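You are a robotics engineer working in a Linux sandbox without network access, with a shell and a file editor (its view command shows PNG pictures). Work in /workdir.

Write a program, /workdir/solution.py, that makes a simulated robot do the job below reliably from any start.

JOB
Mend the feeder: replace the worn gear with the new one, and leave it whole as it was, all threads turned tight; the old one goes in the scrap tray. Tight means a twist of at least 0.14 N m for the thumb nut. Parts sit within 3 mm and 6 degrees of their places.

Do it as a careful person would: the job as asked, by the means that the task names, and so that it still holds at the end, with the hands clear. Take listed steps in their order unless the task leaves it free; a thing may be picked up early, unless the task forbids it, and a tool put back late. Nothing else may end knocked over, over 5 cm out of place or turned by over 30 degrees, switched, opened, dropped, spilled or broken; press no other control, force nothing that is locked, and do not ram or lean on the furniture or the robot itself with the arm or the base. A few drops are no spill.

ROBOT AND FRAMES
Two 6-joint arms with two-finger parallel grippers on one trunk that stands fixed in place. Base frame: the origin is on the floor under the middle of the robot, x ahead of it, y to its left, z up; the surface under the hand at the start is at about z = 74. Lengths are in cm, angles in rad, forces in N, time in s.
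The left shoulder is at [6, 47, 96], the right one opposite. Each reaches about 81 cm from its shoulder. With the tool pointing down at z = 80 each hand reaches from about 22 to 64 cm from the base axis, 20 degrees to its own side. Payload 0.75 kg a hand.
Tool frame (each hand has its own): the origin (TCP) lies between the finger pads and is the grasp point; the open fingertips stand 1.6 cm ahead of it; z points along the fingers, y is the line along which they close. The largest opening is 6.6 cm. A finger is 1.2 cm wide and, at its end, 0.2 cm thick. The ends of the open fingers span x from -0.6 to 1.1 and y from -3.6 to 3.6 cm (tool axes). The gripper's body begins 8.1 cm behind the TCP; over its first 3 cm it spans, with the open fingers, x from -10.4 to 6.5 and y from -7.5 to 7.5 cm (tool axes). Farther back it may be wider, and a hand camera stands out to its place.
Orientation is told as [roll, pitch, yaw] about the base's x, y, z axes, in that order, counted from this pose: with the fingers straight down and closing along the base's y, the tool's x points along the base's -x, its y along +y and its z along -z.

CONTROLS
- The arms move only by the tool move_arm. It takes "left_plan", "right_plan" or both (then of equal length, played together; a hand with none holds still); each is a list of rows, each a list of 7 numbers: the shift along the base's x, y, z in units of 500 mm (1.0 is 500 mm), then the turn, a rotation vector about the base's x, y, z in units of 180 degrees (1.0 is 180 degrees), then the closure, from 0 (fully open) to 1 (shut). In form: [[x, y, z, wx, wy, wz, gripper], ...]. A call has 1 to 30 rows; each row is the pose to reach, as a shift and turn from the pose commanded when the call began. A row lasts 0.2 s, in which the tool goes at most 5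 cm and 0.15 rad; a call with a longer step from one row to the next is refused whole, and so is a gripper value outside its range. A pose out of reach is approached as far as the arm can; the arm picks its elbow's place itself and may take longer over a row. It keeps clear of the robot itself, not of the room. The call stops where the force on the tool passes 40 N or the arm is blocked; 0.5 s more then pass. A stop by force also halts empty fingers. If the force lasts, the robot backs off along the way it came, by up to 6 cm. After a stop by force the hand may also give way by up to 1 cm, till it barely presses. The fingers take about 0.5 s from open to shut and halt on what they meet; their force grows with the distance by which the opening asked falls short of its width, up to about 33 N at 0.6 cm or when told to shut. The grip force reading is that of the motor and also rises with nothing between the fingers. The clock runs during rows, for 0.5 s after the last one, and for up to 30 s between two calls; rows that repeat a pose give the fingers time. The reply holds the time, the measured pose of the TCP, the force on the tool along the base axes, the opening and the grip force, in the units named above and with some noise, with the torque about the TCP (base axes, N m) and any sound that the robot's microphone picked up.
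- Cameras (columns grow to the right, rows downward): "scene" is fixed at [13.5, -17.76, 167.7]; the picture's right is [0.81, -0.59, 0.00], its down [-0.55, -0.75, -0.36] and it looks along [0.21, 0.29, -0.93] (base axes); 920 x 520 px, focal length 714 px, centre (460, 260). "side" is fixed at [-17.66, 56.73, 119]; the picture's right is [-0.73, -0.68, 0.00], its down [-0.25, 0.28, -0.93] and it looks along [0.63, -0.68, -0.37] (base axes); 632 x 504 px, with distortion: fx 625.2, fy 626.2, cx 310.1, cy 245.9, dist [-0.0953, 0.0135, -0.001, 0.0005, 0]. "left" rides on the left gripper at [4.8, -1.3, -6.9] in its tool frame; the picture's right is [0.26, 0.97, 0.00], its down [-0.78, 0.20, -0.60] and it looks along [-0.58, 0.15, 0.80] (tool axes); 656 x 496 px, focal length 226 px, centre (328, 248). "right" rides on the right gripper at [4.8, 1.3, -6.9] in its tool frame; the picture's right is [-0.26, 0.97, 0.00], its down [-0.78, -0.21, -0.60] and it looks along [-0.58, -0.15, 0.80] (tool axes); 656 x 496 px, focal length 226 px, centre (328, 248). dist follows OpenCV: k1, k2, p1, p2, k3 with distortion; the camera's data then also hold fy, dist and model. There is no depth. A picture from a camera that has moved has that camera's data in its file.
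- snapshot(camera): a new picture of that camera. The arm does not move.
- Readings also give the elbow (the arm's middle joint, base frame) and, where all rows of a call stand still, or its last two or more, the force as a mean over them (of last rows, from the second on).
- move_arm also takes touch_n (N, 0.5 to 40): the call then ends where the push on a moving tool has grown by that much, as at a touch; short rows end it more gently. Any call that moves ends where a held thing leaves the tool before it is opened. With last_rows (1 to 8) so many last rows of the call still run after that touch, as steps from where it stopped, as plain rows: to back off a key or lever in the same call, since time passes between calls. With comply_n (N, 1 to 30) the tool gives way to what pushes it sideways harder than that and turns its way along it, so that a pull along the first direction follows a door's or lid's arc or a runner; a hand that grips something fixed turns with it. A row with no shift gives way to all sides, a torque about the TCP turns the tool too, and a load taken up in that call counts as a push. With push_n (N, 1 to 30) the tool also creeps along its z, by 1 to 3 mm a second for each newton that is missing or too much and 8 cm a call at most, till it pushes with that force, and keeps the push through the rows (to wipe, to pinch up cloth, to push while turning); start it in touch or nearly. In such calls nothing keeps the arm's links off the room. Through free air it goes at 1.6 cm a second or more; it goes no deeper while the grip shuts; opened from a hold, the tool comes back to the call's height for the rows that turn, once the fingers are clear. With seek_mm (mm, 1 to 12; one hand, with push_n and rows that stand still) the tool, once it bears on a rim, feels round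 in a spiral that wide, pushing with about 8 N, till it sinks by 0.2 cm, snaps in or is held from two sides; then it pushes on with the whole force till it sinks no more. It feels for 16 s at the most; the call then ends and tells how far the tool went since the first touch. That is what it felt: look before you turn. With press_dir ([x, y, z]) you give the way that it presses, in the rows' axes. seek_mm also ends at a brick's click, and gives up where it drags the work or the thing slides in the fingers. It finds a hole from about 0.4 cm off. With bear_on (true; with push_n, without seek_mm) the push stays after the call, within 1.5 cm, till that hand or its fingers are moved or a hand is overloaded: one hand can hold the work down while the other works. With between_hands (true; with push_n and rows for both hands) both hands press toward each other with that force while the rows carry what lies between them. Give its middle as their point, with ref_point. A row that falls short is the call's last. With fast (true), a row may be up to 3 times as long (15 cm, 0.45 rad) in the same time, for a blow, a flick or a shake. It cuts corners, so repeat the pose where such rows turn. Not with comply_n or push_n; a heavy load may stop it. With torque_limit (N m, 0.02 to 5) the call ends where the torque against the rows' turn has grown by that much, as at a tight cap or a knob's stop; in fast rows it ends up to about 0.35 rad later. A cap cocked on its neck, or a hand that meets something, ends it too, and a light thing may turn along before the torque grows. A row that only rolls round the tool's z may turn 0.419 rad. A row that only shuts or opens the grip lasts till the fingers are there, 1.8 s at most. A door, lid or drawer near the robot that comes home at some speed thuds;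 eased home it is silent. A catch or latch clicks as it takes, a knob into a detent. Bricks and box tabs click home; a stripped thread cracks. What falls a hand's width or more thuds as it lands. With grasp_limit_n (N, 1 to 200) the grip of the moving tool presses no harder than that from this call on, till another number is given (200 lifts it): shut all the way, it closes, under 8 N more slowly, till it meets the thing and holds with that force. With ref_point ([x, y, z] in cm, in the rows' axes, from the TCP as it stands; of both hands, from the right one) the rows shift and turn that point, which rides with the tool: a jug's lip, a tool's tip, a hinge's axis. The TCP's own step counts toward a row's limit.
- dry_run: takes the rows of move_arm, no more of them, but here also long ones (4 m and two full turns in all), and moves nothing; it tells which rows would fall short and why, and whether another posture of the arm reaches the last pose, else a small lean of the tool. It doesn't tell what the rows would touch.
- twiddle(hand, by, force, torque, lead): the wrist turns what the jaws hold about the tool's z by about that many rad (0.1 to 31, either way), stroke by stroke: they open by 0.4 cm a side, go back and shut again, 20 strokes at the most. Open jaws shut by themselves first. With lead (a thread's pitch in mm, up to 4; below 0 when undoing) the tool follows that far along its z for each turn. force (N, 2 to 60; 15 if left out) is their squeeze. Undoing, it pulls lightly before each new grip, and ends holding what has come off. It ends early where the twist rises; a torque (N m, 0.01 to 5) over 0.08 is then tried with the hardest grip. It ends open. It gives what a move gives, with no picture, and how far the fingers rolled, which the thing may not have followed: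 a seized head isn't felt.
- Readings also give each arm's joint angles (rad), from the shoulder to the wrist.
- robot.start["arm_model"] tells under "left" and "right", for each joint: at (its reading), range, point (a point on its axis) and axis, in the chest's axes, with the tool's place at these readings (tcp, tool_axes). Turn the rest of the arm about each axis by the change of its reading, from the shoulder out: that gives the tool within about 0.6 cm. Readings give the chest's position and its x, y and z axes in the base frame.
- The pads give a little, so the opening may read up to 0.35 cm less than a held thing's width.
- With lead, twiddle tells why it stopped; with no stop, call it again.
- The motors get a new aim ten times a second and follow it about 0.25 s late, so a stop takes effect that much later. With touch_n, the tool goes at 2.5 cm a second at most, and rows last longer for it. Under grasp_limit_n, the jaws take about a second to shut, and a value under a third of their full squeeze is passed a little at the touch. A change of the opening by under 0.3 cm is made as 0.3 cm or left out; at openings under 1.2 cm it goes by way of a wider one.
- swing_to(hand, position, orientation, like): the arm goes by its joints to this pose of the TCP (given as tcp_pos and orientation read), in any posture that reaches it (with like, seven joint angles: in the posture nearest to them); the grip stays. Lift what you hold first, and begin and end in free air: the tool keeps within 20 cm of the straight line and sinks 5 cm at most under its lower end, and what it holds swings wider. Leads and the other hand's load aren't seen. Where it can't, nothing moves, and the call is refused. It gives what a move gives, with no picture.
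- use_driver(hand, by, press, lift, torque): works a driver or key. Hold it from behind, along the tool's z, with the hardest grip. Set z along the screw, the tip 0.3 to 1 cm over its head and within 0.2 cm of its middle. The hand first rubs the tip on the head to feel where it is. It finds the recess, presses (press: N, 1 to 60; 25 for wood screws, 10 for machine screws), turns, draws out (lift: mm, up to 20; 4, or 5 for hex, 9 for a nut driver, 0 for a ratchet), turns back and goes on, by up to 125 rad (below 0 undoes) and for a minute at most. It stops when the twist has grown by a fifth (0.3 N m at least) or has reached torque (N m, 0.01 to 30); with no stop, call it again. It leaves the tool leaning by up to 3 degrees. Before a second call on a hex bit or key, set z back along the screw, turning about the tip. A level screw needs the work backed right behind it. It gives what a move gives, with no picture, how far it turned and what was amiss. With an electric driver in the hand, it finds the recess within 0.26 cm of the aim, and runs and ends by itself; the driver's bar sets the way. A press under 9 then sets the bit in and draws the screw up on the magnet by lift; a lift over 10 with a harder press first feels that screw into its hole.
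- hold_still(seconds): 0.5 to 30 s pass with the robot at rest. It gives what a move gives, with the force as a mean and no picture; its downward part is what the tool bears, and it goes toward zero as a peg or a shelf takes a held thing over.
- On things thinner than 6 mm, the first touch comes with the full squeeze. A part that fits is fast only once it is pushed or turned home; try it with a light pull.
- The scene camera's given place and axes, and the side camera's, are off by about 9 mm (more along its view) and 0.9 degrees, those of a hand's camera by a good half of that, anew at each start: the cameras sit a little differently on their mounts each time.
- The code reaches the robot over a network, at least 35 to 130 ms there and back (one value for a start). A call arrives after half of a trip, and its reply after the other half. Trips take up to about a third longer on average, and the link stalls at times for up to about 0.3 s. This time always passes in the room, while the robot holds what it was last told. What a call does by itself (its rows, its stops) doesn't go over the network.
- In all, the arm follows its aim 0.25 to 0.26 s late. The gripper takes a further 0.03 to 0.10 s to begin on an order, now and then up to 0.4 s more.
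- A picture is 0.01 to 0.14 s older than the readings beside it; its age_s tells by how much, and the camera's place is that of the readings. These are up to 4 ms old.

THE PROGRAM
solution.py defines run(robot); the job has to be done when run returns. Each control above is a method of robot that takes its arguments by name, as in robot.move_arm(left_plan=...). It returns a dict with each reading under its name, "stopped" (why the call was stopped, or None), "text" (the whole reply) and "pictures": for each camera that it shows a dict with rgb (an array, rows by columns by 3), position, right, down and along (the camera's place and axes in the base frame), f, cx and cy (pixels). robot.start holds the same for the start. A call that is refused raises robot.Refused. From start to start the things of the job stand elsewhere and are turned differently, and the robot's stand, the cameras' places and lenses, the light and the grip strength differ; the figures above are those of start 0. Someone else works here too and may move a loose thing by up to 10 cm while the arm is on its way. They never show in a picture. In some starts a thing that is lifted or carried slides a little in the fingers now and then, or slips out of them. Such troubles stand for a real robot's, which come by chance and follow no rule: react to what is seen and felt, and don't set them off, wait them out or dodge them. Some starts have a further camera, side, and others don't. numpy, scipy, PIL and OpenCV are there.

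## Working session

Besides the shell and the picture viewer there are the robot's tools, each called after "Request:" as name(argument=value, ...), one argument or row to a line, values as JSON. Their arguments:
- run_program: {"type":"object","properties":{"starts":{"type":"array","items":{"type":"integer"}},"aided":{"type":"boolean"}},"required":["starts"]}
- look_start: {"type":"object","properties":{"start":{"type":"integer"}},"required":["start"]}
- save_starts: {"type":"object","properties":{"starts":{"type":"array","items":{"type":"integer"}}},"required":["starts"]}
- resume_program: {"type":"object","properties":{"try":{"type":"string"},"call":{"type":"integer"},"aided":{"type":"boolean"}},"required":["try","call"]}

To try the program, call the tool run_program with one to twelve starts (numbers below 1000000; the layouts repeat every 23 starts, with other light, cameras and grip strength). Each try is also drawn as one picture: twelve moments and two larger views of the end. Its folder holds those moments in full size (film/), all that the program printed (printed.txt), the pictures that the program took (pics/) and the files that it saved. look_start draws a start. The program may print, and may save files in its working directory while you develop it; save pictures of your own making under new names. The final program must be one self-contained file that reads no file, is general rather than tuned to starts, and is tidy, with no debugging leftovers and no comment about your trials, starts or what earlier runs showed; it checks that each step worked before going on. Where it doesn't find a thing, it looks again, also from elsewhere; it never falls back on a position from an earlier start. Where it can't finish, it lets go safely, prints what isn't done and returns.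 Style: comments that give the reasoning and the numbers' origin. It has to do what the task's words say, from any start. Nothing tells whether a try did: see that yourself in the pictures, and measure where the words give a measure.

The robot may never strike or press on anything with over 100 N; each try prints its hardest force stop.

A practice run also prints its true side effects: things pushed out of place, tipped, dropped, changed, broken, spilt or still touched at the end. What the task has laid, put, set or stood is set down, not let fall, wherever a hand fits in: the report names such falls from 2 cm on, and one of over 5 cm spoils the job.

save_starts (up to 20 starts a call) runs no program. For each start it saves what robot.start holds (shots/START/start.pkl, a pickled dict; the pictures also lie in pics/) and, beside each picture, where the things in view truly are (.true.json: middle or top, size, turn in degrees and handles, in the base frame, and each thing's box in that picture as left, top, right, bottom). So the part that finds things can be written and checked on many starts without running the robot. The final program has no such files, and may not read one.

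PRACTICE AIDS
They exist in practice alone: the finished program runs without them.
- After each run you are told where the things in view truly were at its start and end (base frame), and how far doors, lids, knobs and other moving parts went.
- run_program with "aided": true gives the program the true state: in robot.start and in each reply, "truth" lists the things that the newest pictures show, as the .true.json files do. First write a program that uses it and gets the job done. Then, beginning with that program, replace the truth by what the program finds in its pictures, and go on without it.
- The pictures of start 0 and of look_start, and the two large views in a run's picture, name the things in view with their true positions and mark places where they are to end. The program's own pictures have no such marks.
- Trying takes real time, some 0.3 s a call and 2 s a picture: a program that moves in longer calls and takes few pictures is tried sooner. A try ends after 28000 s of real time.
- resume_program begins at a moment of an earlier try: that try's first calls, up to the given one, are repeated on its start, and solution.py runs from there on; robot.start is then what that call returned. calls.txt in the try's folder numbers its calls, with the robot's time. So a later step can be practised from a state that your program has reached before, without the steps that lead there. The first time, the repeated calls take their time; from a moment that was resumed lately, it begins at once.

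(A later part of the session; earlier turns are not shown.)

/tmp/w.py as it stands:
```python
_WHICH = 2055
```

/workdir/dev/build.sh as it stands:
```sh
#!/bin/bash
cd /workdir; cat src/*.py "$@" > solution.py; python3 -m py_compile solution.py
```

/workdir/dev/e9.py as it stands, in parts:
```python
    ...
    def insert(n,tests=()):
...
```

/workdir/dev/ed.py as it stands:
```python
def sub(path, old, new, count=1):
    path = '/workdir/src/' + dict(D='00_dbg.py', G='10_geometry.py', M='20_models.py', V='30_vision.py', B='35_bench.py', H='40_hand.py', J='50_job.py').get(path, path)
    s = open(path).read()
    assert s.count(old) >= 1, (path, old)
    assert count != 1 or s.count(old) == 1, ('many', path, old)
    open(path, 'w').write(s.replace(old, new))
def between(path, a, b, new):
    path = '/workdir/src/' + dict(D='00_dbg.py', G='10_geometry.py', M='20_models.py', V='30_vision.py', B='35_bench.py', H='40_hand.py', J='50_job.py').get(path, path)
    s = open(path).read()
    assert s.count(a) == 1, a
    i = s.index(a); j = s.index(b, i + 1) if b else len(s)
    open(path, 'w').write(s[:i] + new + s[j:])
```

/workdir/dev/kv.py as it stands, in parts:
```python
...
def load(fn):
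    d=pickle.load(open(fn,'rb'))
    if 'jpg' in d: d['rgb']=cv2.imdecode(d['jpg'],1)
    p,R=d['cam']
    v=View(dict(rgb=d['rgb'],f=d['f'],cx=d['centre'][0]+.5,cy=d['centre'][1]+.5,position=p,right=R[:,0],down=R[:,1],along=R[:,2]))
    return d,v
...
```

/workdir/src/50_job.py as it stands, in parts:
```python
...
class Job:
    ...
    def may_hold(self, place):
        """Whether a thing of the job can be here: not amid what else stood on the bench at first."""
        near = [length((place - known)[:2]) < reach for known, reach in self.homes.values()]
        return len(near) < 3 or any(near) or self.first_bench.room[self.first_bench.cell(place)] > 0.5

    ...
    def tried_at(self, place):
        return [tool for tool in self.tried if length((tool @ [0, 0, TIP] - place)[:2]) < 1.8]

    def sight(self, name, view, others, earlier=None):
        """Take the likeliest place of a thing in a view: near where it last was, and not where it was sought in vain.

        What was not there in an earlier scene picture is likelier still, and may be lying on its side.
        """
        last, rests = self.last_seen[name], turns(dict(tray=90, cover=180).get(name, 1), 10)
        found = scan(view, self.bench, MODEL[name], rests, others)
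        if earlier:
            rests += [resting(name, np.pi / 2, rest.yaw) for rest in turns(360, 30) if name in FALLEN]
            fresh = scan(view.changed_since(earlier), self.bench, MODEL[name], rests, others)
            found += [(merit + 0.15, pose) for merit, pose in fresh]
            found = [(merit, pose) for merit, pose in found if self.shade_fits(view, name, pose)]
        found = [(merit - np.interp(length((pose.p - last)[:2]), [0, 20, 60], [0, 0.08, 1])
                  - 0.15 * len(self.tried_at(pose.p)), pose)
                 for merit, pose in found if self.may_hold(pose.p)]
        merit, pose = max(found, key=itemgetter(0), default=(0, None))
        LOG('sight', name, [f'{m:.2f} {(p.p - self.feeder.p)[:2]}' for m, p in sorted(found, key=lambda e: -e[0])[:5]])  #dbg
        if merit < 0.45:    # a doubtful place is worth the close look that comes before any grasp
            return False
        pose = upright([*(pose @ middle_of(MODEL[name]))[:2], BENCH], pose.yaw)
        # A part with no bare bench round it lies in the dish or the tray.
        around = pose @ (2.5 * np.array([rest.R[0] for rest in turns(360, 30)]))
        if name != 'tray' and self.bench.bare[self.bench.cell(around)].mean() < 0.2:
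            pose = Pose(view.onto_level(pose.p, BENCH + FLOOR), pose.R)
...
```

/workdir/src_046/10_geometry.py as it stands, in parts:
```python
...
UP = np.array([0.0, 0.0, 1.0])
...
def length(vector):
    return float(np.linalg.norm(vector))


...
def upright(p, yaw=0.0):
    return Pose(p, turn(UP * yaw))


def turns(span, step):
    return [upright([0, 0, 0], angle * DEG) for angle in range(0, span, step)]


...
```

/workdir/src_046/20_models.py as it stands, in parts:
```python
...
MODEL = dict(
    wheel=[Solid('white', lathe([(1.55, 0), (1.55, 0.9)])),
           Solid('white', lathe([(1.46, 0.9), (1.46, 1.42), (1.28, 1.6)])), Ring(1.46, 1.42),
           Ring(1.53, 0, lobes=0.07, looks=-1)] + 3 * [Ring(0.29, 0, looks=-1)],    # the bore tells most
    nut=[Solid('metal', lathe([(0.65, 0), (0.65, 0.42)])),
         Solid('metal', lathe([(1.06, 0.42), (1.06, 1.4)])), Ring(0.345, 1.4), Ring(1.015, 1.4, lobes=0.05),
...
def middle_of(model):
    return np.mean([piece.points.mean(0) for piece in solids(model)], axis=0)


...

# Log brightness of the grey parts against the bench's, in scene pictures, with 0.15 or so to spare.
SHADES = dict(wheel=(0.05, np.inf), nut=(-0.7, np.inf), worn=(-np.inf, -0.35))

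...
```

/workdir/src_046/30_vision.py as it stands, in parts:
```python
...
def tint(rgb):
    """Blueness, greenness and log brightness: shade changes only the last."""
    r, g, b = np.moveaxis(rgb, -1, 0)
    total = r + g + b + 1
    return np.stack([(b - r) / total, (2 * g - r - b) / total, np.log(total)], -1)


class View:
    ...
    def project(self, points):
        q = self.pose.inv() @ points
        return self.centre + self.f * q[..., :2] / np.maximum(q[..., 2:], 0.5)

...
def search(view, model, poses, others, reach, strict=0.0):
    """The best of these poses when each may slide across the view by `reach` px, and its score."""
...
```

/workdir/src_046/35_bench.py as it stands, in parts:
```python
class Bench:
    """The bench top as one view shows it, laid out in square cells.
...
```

View /workdir/v/c.png

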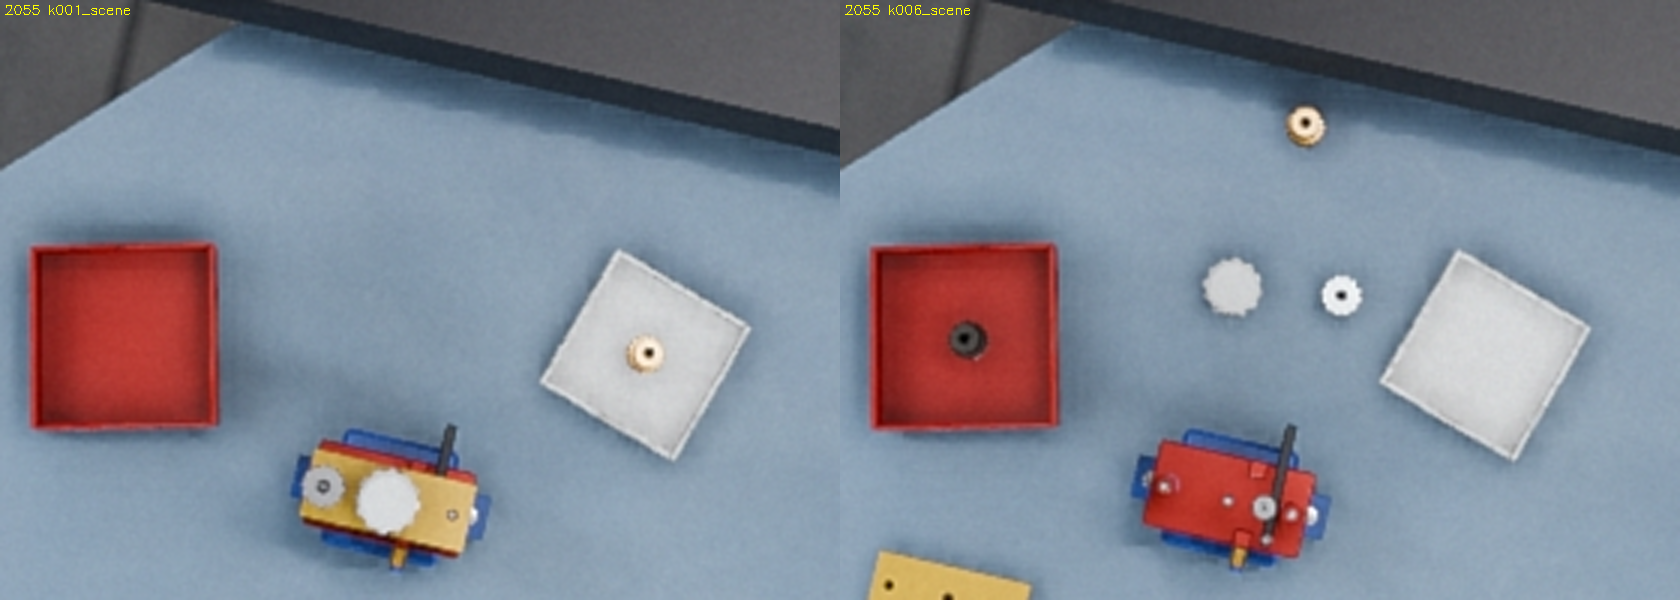

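```bash
cd /workdir; cat > dev/m5.py <<'EOF'
import sys; sys.path.insert(0,'/workdir/dev')
from kv import *
res={'new gear':[], 'worn gear':[]}
for fn in sorted(glob.glob('/workdir/runs/0[2-4]*/k*_scene.pkl')):
    try: d,view=load(fn)
    except Exception: continue
    if not d.get('truth'): continue
    bench=None
    for t in d['truth']:
        if t['name'] in res and 'centre' in t and t['centre'][2]<76.5:
            name='new' if 'new' in t['name'] else 'worn'
            bench=bench or Bench(view)
            pose=upright(np.array(t['centre'])-[0,0,1])
            pose,sc=search(view,MODEL[name],[pose],(),22)
            pixel=view.project(pose@middle_of(MODEL[name])+0.4*UP)
            sh=np.median(tint(cv2.getRectSubPix(view.smooth,(9,9),tuple(pixel)))[...,2])-bench.colour[2]
            br=cv2.getRectSubPix(view.colours['brass'].astype('f4'),(9,9),tuple(pixel)).mean()
            res[t['name']].append((sh,br,sc,fn[14:]))
for k,v in res.items():
    v.sort(); print(k,len(v),np.percentile([e[0] for e in v],[0,2,10,50,90,98,100]).round(2),np.percentile([e[1] for e in v],[0,2,10,50,90,98,100]).round(2))
    for e in v[:5]+v[-5:]: print('   ',np.round(e[:3],2),e[3])
EOF
python3 dev/m5.py
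```

```text
new gear 296 [-1.32 -0.7  -0.53 -0.07  0.16  0.18  0.49] [0.   0.37 0.38 0.96 0.99 1.   1.  ]
    [-1.32  0.    0.36] 049_start2055/k001_scene.pkl
    [-0.75  0.96  0.99] 030_start1076/k006_scene.pkl
    [-0.75  0.95  0.99] 030_start1076/k001_scene.pkl
    [-0.74  0.97  0.99] 030_start1076/k023_scene.pkl
    [-0.72  0.93  0.97] 047_start2049/k001_scene.pkl
    [0.27 0.17 0.68] 047_start2055/k001_scene.pkl
    [0.28 0.91 0.97] 033_start1112/k001_scene.pkl
    [0.32 0.72 0.89] 028_start1057/k001_scene.pkl
    [0.34 0.61 0.87] 028_start1057/k010_scene.pkl
    [0.49 0.67 0.81] 028_start1063/k001_scene.pkl
worn gear 363 [-1.33 -1.28 -1.16 -0.97 -0.69 -0.46 -0.26] [0.   0.   0.   0.43 0.65 0.72 0.83]
    [-1.33  0.11  0.89] 029_start1071/k023_scene.pkl
    [-1.29  0.46  1.  ] 030_start1068/k084_scene.pkl
    [-1.29  0.14  1.  ] 038_start1118/k042_scene.pkl
    [-1.29  0.47  1.  ] 030_start1068/k048_scene.pkl
    [-1.28  0.47  1.  ] 030_start1068/k045_scene.pkl
    [-0.45  0.    0.99] 030_start1067/k024_scene.pkl
    [-0.28  0.    0.66] 027_start1054/k028_scene.pkl
    [-0.28  0.    0.68] 027_start1054/k021_scene.pkl
    [-0.28  0.    0.66] 027_start1054/k016_scene.pkl
    [-0.26  0.    0.67] 027_start1054/k023_scene.pkl
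```

```bash
cd /workdir/dev; cat > e50.py <<'EOF'
from ed import *
sub('M', '''# Log brightness of the grey parts against the bench's, in scene pictures, with 0.15 or so to spare.
SHADES = dict(wheel=(0.05, np.inf), nut=(-0.7, np.inf), worn=(-np.inf, -0.35))''', '''# Log brightness of the round parts against the bench's, in scene pictures, with 0.15 or so to spare.
SHADES = dict(wheel=(0.05, np.inf), nut=(-0.7, np.inf), worn=(-np.inf, -0.35), new=(-0.9, np.inf))''')
sub('J', '''    def sight(self, name, view, others, earlier=None):
        """Take the likeliest place of a thing in a view: near where it last was, and not where it was sought in vain.

        What was not there in an earlier scene picture is likelier still, and may be lying on its side.
        """
        last, rests = self.last_seen[name], turns(dict(tray=90, cover=180).get(name, 1), 10)
''', '''    def against(self, name, place):
        """What speaks against a thing's being at a place, in the units of a merit.

        It may be far from where it last was, have been sought there in vain, or be another round part that is missed.
        """
        ways = {other: length((place - last)[:2]) for other, last in self.last_seen.items() if other not in self.loose}
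        rival = name in SHADES and any(ways.get(other, np.inf) < 2.5 for other in SHADES if other != name)
        return np.interp(ways[name], [0, 20, 60], [0, 0.08, 1]) + 0.15 * len(self.tried_at(place)) + 0.2 * rival

    def sight(self, name, view, others, earlier=None):
        """Take the likeliest place of a thing in a view.

        What was not there in an earlier scene picture is likelier, and may be lying on its side.
        """
        rests = turns(dict(tray=90, cover=180).get(name, 1), 10)
''')
sub('J', '''        found = [(merit - np.interp(length((pose.p - last)[:2]), [0, 20, 60], [0, 0.08, 1])
                  - 0.15 * len(self.tried_at(pose.p)), pose)
                 for merit, pose in found if self.may_hold(pose.p)]
''', '''        found = [(merit - self.against(name, pose.p), pose) for merit, pose in found if self.may_hold(pose.p)]
''')
EOF
python3 e50.py; cd ..; dev/build.sh /tmp/w.py dev/x_mid.py
```

```text
(no output)
```

Request:
resume_program(
  try="046_start2055",
  call=375,
  aided=true,
)

```text
start 2055: the program ran to its end; ended at 1161 s after 666 calls; force stops 0; side effects: none; picture: runs/050_start2055/film.png
truly, at the start (base frame, cm): new gear middle [30.3, 11.9, 75.4], turned -108.0 degrees; feeder cover middle [41.0, 0.0, 81.6], turned -90.0 degrees; thumb nut middle [41.0, -3.3, 82.7], turned -90.0 degrees; feed wheel middle [41.0, 0.0, 83.2], turned -90.0 degrees; worn gear middle [41.0, 0.0, 80.0], turned -90.0 degrees; scrap tray top [35.7, -16.1, 74.4], turned -76.0 degrees; scrap tray middle [35.7, -16.1, 75.1], turned -76.0 degrees; spares dish middle [30.3, 11.9, 74.6], turned -108.0 degrees; blue fuse middle [37.5, 30.2, 75.8], turned -90.0 degrees; terminal block middle [43.0, 30.2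, 75.8], turned -90.0 degrees; red fuse middle [37.5, 35.8, 75.8], turned -90.0 degrees; feeder leaflet middle [66.6, 1.1, 87.3], turned -89.0 degrees; module stand middle [43.0, 33.0, 74.7], turned -90.0 degrees; terminal block middle [43.0, 35.8, 75.8], turned -90.0 degrees; memory card middle [48.5, 33.0, 76.2], turned -90.0 degrees
truly, at the end (base frame, cm): new gear middle [41.0, 0.0, 80.0], turned -22.0 degrees; feeder cover middle [41.0, 0.0, 81.6], turned -90.0 degrees; thumb nut middle [41.0, -3.3, 82.7], turned 78.0 degrees; feed wheel middle [41.0, 0.0, 83.2], turned -91.0 degrees; worn gear middle [35.8, -15.9, 75.4], turned -90.0 degrees; scrap tray top [35.7, -16.0, 74.4], turned -76.0 degrees; fan bridge middle [27.0, 54.0, 74.7], turned -87.0 degrees; red fuse middle [37.5, 35.8, 75.8], turned -90.0 degrees; blue fuse middle [37.5, 30.2, 75.8], turned -90.0 degrees; terminal block middle [43.0, 35.8, 75.8], turned -90.0 degrees; printer controller middle [43.5, 54.0, 76.5], turned -90.0 degrees; terminal block middle [43.0, 30.2, 75.8], turned -90.0 degrees; module stand middle [43.0, 33.0, 74.7], turned -90.0 degrees; memory card middle [48.5, 33.0, 76.2], turned -90.0 degrees; stepper driver middle [38.5, 71.6, 75.7], turned -86.0 degrees; stepper driver middle [43.9, 71.6, 75.7], turned -98.0 degrees
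Trying again: the new gear does not go on.
```

```bash
cd /workdir; grep -v -E '^   (step|way)|^  screw|^fixed|^PIC' runs/050_start2055/log.txt | sed -n 1,75p | cut -c1-230;  echo '_WHICH = 2049' > /tmp/w.py; dev/build.sh /tmp/w.py dev/x_mid.py
```

```text
feeder 0.71 [41.18 -0.24 74.  ] 0.52
sight tray ['0.79 [ -5.14 -15.95]', '0.53 [ -5.   -16.53]']
sight new ['0.54 [-10.59  11.75]', '0.25 [-14.82   9.47]', '0.10 [ 1.94 30.26]', '0.09 [ 1.95 29.19]', '0.02 [-4.07 29.78]']
      TRUE new [-9.8   1.5   0.01] est-true [-0.76 10.2   0.39] yaw -103.00 tilt 0 est tilt 0.00
fingers right 0.94 97 [-0.35  0.02  0.01  0.    0.    0.  ]
fingers right 0.97 89 [ 0.   -0.01  0.02  0.    0.    0.  ]
WORKER right [('left', np.float64(61.6), False), ('right', np.float64(59.1), True)]
MOVE find cover #10
gone []
sight cover ['1.08 [  8.82 -13.61]', '0.91 [  8.82 -13.61]', '0.51 [  8.84 -17.67]', '0.36 [  8.84 -17.67]']
      TRUE cover [  8.7 -13.8   0. ] est-true [0.12 0.19 0.  ] yaw -90.00 tilt 0 est tilt 0.00
MOVE find wheel #13
gone []
sight wheel ['1.08 [-11.1   -2.45]', '1.08 [-11.1   -2.45]', '0.79 [-11.1   -2.45]', '0.79 [-11.1   -2.45]', '0.68 [-11.88   2.42]']
      TRUE wheel [-11.2  -2.4  -0. ] est-true [ 0.1  -0.05  0.  ] yaw -90.00 tilt 0 est tilt 0.00
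MOVE find new #14
gone []
sight new ['0.81 [-20.62  -0.61]', '0.66 [-20.62  -0.61]', '0.46 [-12.03   3.42]', '0.46 [-12.03   3.41]', '0.29 [-12.03   3.42]']
      TRUE new [-20.8   -0.5    0.01] est-true [ 0.18 -0.11 -0.01] yaw -103.00 tilt 0 est tilt 0.00
MOVE find worn #15
gone []
sight worn ['1.05 [ -5.03 -15.88]', '0.89 [ -5.03 -15.88]', '0.35 [ -0.73 -14.65]']
      TRUE worn [ -5.2  -15.9    0.41] est-true [ 0.18  0.09 -0.01] yaw -90.00 tilt 0 est tilt 0.00
MOVE find nut #16
gone []
sight nut ['1.00 [-11.95   3.39]', '1.00 [-11.95   3.39]', '1.00 [-11.95   3.39]', '0.82 [-11.95   3.39]', '0.82 [-11.95   3.39]']
      TRUE nut [-12.1    3.5    0.01] est-true [ 0.15 -0.11 -0.01] yaw 83.00 tilt 0 est tilt 0.00
MOVE put on new #17
DRY [20.44 -0.86 76.81] yaw -179.52 lean 4.00 right hand would fall short: row 8, 9 (row 8: joint 6 at its end (1 is at the shoulder); short by 1.8 cm and 1.309 rad; another posture of the arm reaches the last pose)
stance new yaw -179.52 lean 4.00 to axis 4.00 room 0.98 cost 5.32
spot new 1.70 tilt 0.00 [-21.06  -0.34   0.05] moved [-0.44  0.27  0.05]
      TRUE new [-20.8   -0.5    0.01] est-true [-0.26  0.16  0.04] yaw -103.00 tilt 0 est tilt 0.00
DRY [19.99 -0.59 76.86] yaw -179.52 lean 4.00 every row is in reach
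spot new 1.48 tilt 0.00 [-21.13  -0.28   0.01] moved [-0.07  0.07 -0.04]
      TRUE new [-20.8   -0.5    0.01] est-true [-0.33  0.22  0.  ] yaw -103.00 tilt 0 est tilt 0.00
DRY [19.92 -0.52 76.82] yaw -179.52 lean 4.00 every row is in reach
shut #40 p [-21.29  -0.31   1.17] off [ 0.07 -0.02] lean [ 4.3 -0.8] B 4.7 F [-1 -5] tw -0.02 w 1.46 q2 1.45 lead [  3 -10  -3   3  -7   0]
held new 0.92 66 [-0.04 -0.01 -0.11 -0.41 -0.4   0.01] | 0.92 66 [-0.03 -0.01 -0.12 -0.41 -0.38  0.  ]
      TRUE new [ 0.2   0.2  11.91] est-true [-0.12 -0.06  0.04] yaw -11.00 tilt 5 est tilt 4.50
held new 0.90 63 [-0.01  0.01 -0.   -0.07 -0.47 -0.03] | 0.92 65 [-0.01  0.01 -0.01 -0.09 -0.55 -0.03]
      TRUE new [ 0.   -0.2  10.31] est-true [-0.08 -0.05  0.01] yaw -12.00 tilt 3 est tilt 2.60
held new 0.61 33 [-0.2   0.    0.36  0.53  1.04 -0.02] | 0.60 36 [-0.08  0.03  0.22  1.    2.02 -0.11]
      TRUE new [0.   0.   6.11] est-true [ 0.14 -0.28 -0.1 ] yaw -12.00 tilt 2 est tilt 13.22
put_on new aside 0.51 over 1.04
held new 0.49 34 [ 0.06 -0.02  0.03  0.35  1.7  -0.06] | 0.66 51 [ 0.53 -0.04  0.17  1.32  3.61 -0.19]
      TRUE new [0.1  0.1  9.51] est-true [0.08 0.02 0.2 ] yaw -15.00 tilt 6 est tilt 6.42
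held new 0.82 60 [-0.16 -0.02  0.17 -0.18 -0.61  0.01] | 0.81 59 [-0.16 -0.02  0.17 -0.18 -0.61  0.01]
      TRUE new [-0.3   0.    8.91] est-true [ 0.02 -0.04 -0.04] yaw -13.00 tilt 18 est tilt 15.42
put_on new aside 0.13 over 3.91
NOTE 107 right None ['the right tool went since the first touch: [0.08, -0.29, -0.25]']
felt #107 p [ 0.13 -0.36  8.73] off  lean [-15.6   3.9] B 9.6 F [ 1 -1] tw -0.07 w 1.44 q2 0.60 lead [  -8   63 -141   17   88  -31]
held new 0.51 38 [ 0.1   0.03 -0.48  0.32 -1.26 -0.05] | 0.63 36 [-0.44 -0.04  0.3  -0.99  0.2   0.12]
      TRUE new [-0.2  -0.1   8.91] est-true [ 0.08 -0.68 -0.46] yaw -16.00 tilt 18 est tilt 16.87
put_on new aside 0.86 over 3.49
held new 0.69 42 [-0.23 -0.05  0.32 -0.79 -2.26  0.09] | 0.77 46 [-0.26 -0.05  0.34 -0.86 -2.6   0.1 ]
      TRUE new [ 0.    0.1  10.31] est-true [-0.03 -0.92 -0.87] yaw -16.00 tilt 16 est tilt 10.69
held new 0.80 48 [-0.09 -0.03  0.14 -0.11 -0.51 -0.02] | 0.80 48 [-0.09 -0.03  0.14 -0.1  -0.54 -0.02]
      TRUE new [0.   0.7  9.71] est-true [-0.12 -0.86 -1.15] yaw -17.00 tilt 19 est tilt 6.61
put_on new aside 0.08 over 3.57
NOTE 135 right stopped in row 2 (right hand): it sank and bears again, or is held from two sides; the commanded pose is now the measured one ['the right tool went since the first touch: [0.0, -0.54, -1.79]', 'stopped in row 2 (rig
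felt #135 p [ 0.04 -0.5   6.78] off  lean [-5.2 -5.7] B 8.4 F [1 3] tw 0.01 w 1.46 q2 0.74 lead [0 0 0 0 0 0]
held new 0.68 43 [ 0.1   0.03 -0.64  0.89 -7.46  0.05] | 0.72 48 [ 0.45  0.07 -0.96  1.32 -3.11 -0.02]
      TRUE new [0.   0.   8.01] est-true [-0.1  -0.16 -0.3 ] yaw -22.00 tilt 3 est tilt 4.60
put_on new aside 0.12 over 2.72
MISHAP the new gear does not go on #146
MOVE get clear of new #146
MOVE lay down new #152
lay new [-11.18  -7.76   0.  ] -89.48 lean 1.46 tilt 0.55 margin 2.00 False room 3.75 ways [46.36]
held new 0.94 66 [ 0.07  0.03 -0.21  0.53 -1.13 -0.01] | 0.94 66 [ 0.07  0.03 -0.21  0.54 -1.14 -0.01]
      TRUE new [-10.7   -7.8    3.11] est-true [-0.26  0.09 -0.11] yaw -22.00 tilt 2 est tilt 0.93
open #164 p [-11.01  -7.68   1.31] off  lean [-0.2  0.6] B 0.2 F [1 2] tw -0.02 w 2.84 q2 1.58 lead [  0 -23  -9   0   8   0]
spot new 1.69 tilt 0.00 [-10.83  -7.72  -0.03] moved [ 0.35  0.05 -0.03]
      TRUE new [-10.9   -7.9    0.01] est-true [ 0.07  0.18 -0.04] yaw -22.00 tilt 0 est tilt 0.00
MOVE put on new #169
stance new yaw -89.48 lean 0.00 to axis 0.00 room 2.44 cost 0.00
```

Request:
resume_program(
  try="046_start2049",
  call=359,
  aided=true,
)

```text
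start 2049: the program ran to its end; ended at 845 s after 438 calls; force stops 0; side effects: none; picture: runs/051_start2049/film.png
truly, at the start (base frame, cm): new gear middle [33.4, 24.8, 75.4], turned -58.0 degrees; feeder cover middle [41.0, 15.0, 81.6], turned -90.0 degrees; thumb nut middle [41.0, 11.7, 82.7], turned -90.0 degrees; feed wheel middle [41.0, 15.0, 83.2], turned -90.0 degrees; worn gear middle [41.0, 15.0, 80.0], turned -90.0 degrees; scrap tray top [34.8, 4.7, 74.4], turned -79.0 degrees; terminal block middle [43.0, 45.2, 75.8], turned -90.0 degrees; blue fuse middle [37.5, 45.2, 75.8], turned -90.0 degrees; terminal block middle [43.0, 50.8, 75.8], turned -90.0 degrees; memory card middle [48.5, 48.0, 76.2], turned -90.0 degrees; red fuse middle [37.5, 50.8, 75.8], turned -90.0 degrees; module stand middle [43.0, 48.0, 74.7], turned -90.0 degrees; scrap tray middle [34.8, 4.7, 75.1], turned -79.0 degrees; spares dish middle [33.4, 24.8, 74.6], turned -58.0 degrees; printer controller middle [43.5, 69.0, 76.5], turned -90.0 degrees; feeder leaflet middle [65.9, 22.3, 87.3], turned -90.0 degrees
truly, at the end (base frame, cm): new gear middle [41.0, 15.0, 80.0], turned -57.0 degrees; feeder cover middle [41.0, 15.0, 81.6], turned -90.0 degrees; thumb nut middle [41.0, 11.7, 82.7], turned -60.0 degrees; feed wheel middle [41.0, 15.0, 83.2], turned -89.0 degrees; worn gear middle [34.9, 4.5, 75.4], turned -91.0 degrees; scrap tray top [34.8, 4.6, 74.4], turned -79.0 degrees; blue fuse middle [37.5, 45.2, 75.8], turned -90.0 degrees; red fuse middle [37.5, 50.8, 75.8], turned -90.0 degrees; terminal block middle [43.0, 45.2, 75.8], turned -90.0 degrees; terminal block middle [43.0, 50.8, 75.8], turned -90.0 degrees; module stand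 middle [43.0, 48.0, 74.7], turned -90.0 degrees; memory card middle [48.5, 48.0, 76.2], turned -90.0 degrees; spares dish middle [33.4, 24.8, 74.6], turned -58.0 degrees; printer controller middle [43.5, 69.0, 76.5], turned -90.0 degrees
```

```bash
cd /workdir && ls && ls dev | head -80 && wc -l src/*.py && cat dev/final.sh && cat dev/build.sh
```

```text
__pycache__
dev
pics
runs
shots
solution.py
src
src_025
src_028
src_031
src_034
src_042
src_043
src_046
start0
v
ba.py
brief.py
build.sh
c1.py
c2.py
c3.py
c4.py
c5.py
c6.py
c7.py
c8.py
d1.py
dims.py
e1.py
e10.py
e11.py
e2.py
e3.py
e4.py
e41.py
e43.py
e45.py
e46.py
e48.py
e49.py
e5.py
e50.py
e6.py
e7.py
e8.py
e9.py
ed.py
elbow.py
final.sh
final_034.py
final_042.py
final_043.py
final_046.py
first.py
g1.py
g2.py
g3.py
g4.py
g5.py
h1.py
h2.py
h3.py
h4.py
h5.py
kv.py
l1.py
m1.py
m2.py
m3.py
m4.py
m5.py
model0.py
mont.py
n1.py
n2.py
n3.py
n4.py
n45.py
n5.py
n6.py
p.sh
plot.py
pm.py
s1.py
s2.py
s3.py
s4.py
s5.py
src_old
story.py
sum.sh
t1.py
t10.py
t11.py
t12.py
   53 src/00_dbg.py
  166 src/10_geometry.py
  104 src/20_models.py
  300 src/30_vision.py
   39 src/35_bench.py
  450 src/40_hand.py
  774 src/50_job.py
 1886 total
#!/bin/bash
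cd /workdir; cat src/[1-5]*.py | grep -v '#dbg' > solution.py; python3 -m py_compile solution.py
#!/bin/bash
cd /workdir; cat src/*.py "$@" > solution.py; python3 -m py_compile solution.py
```

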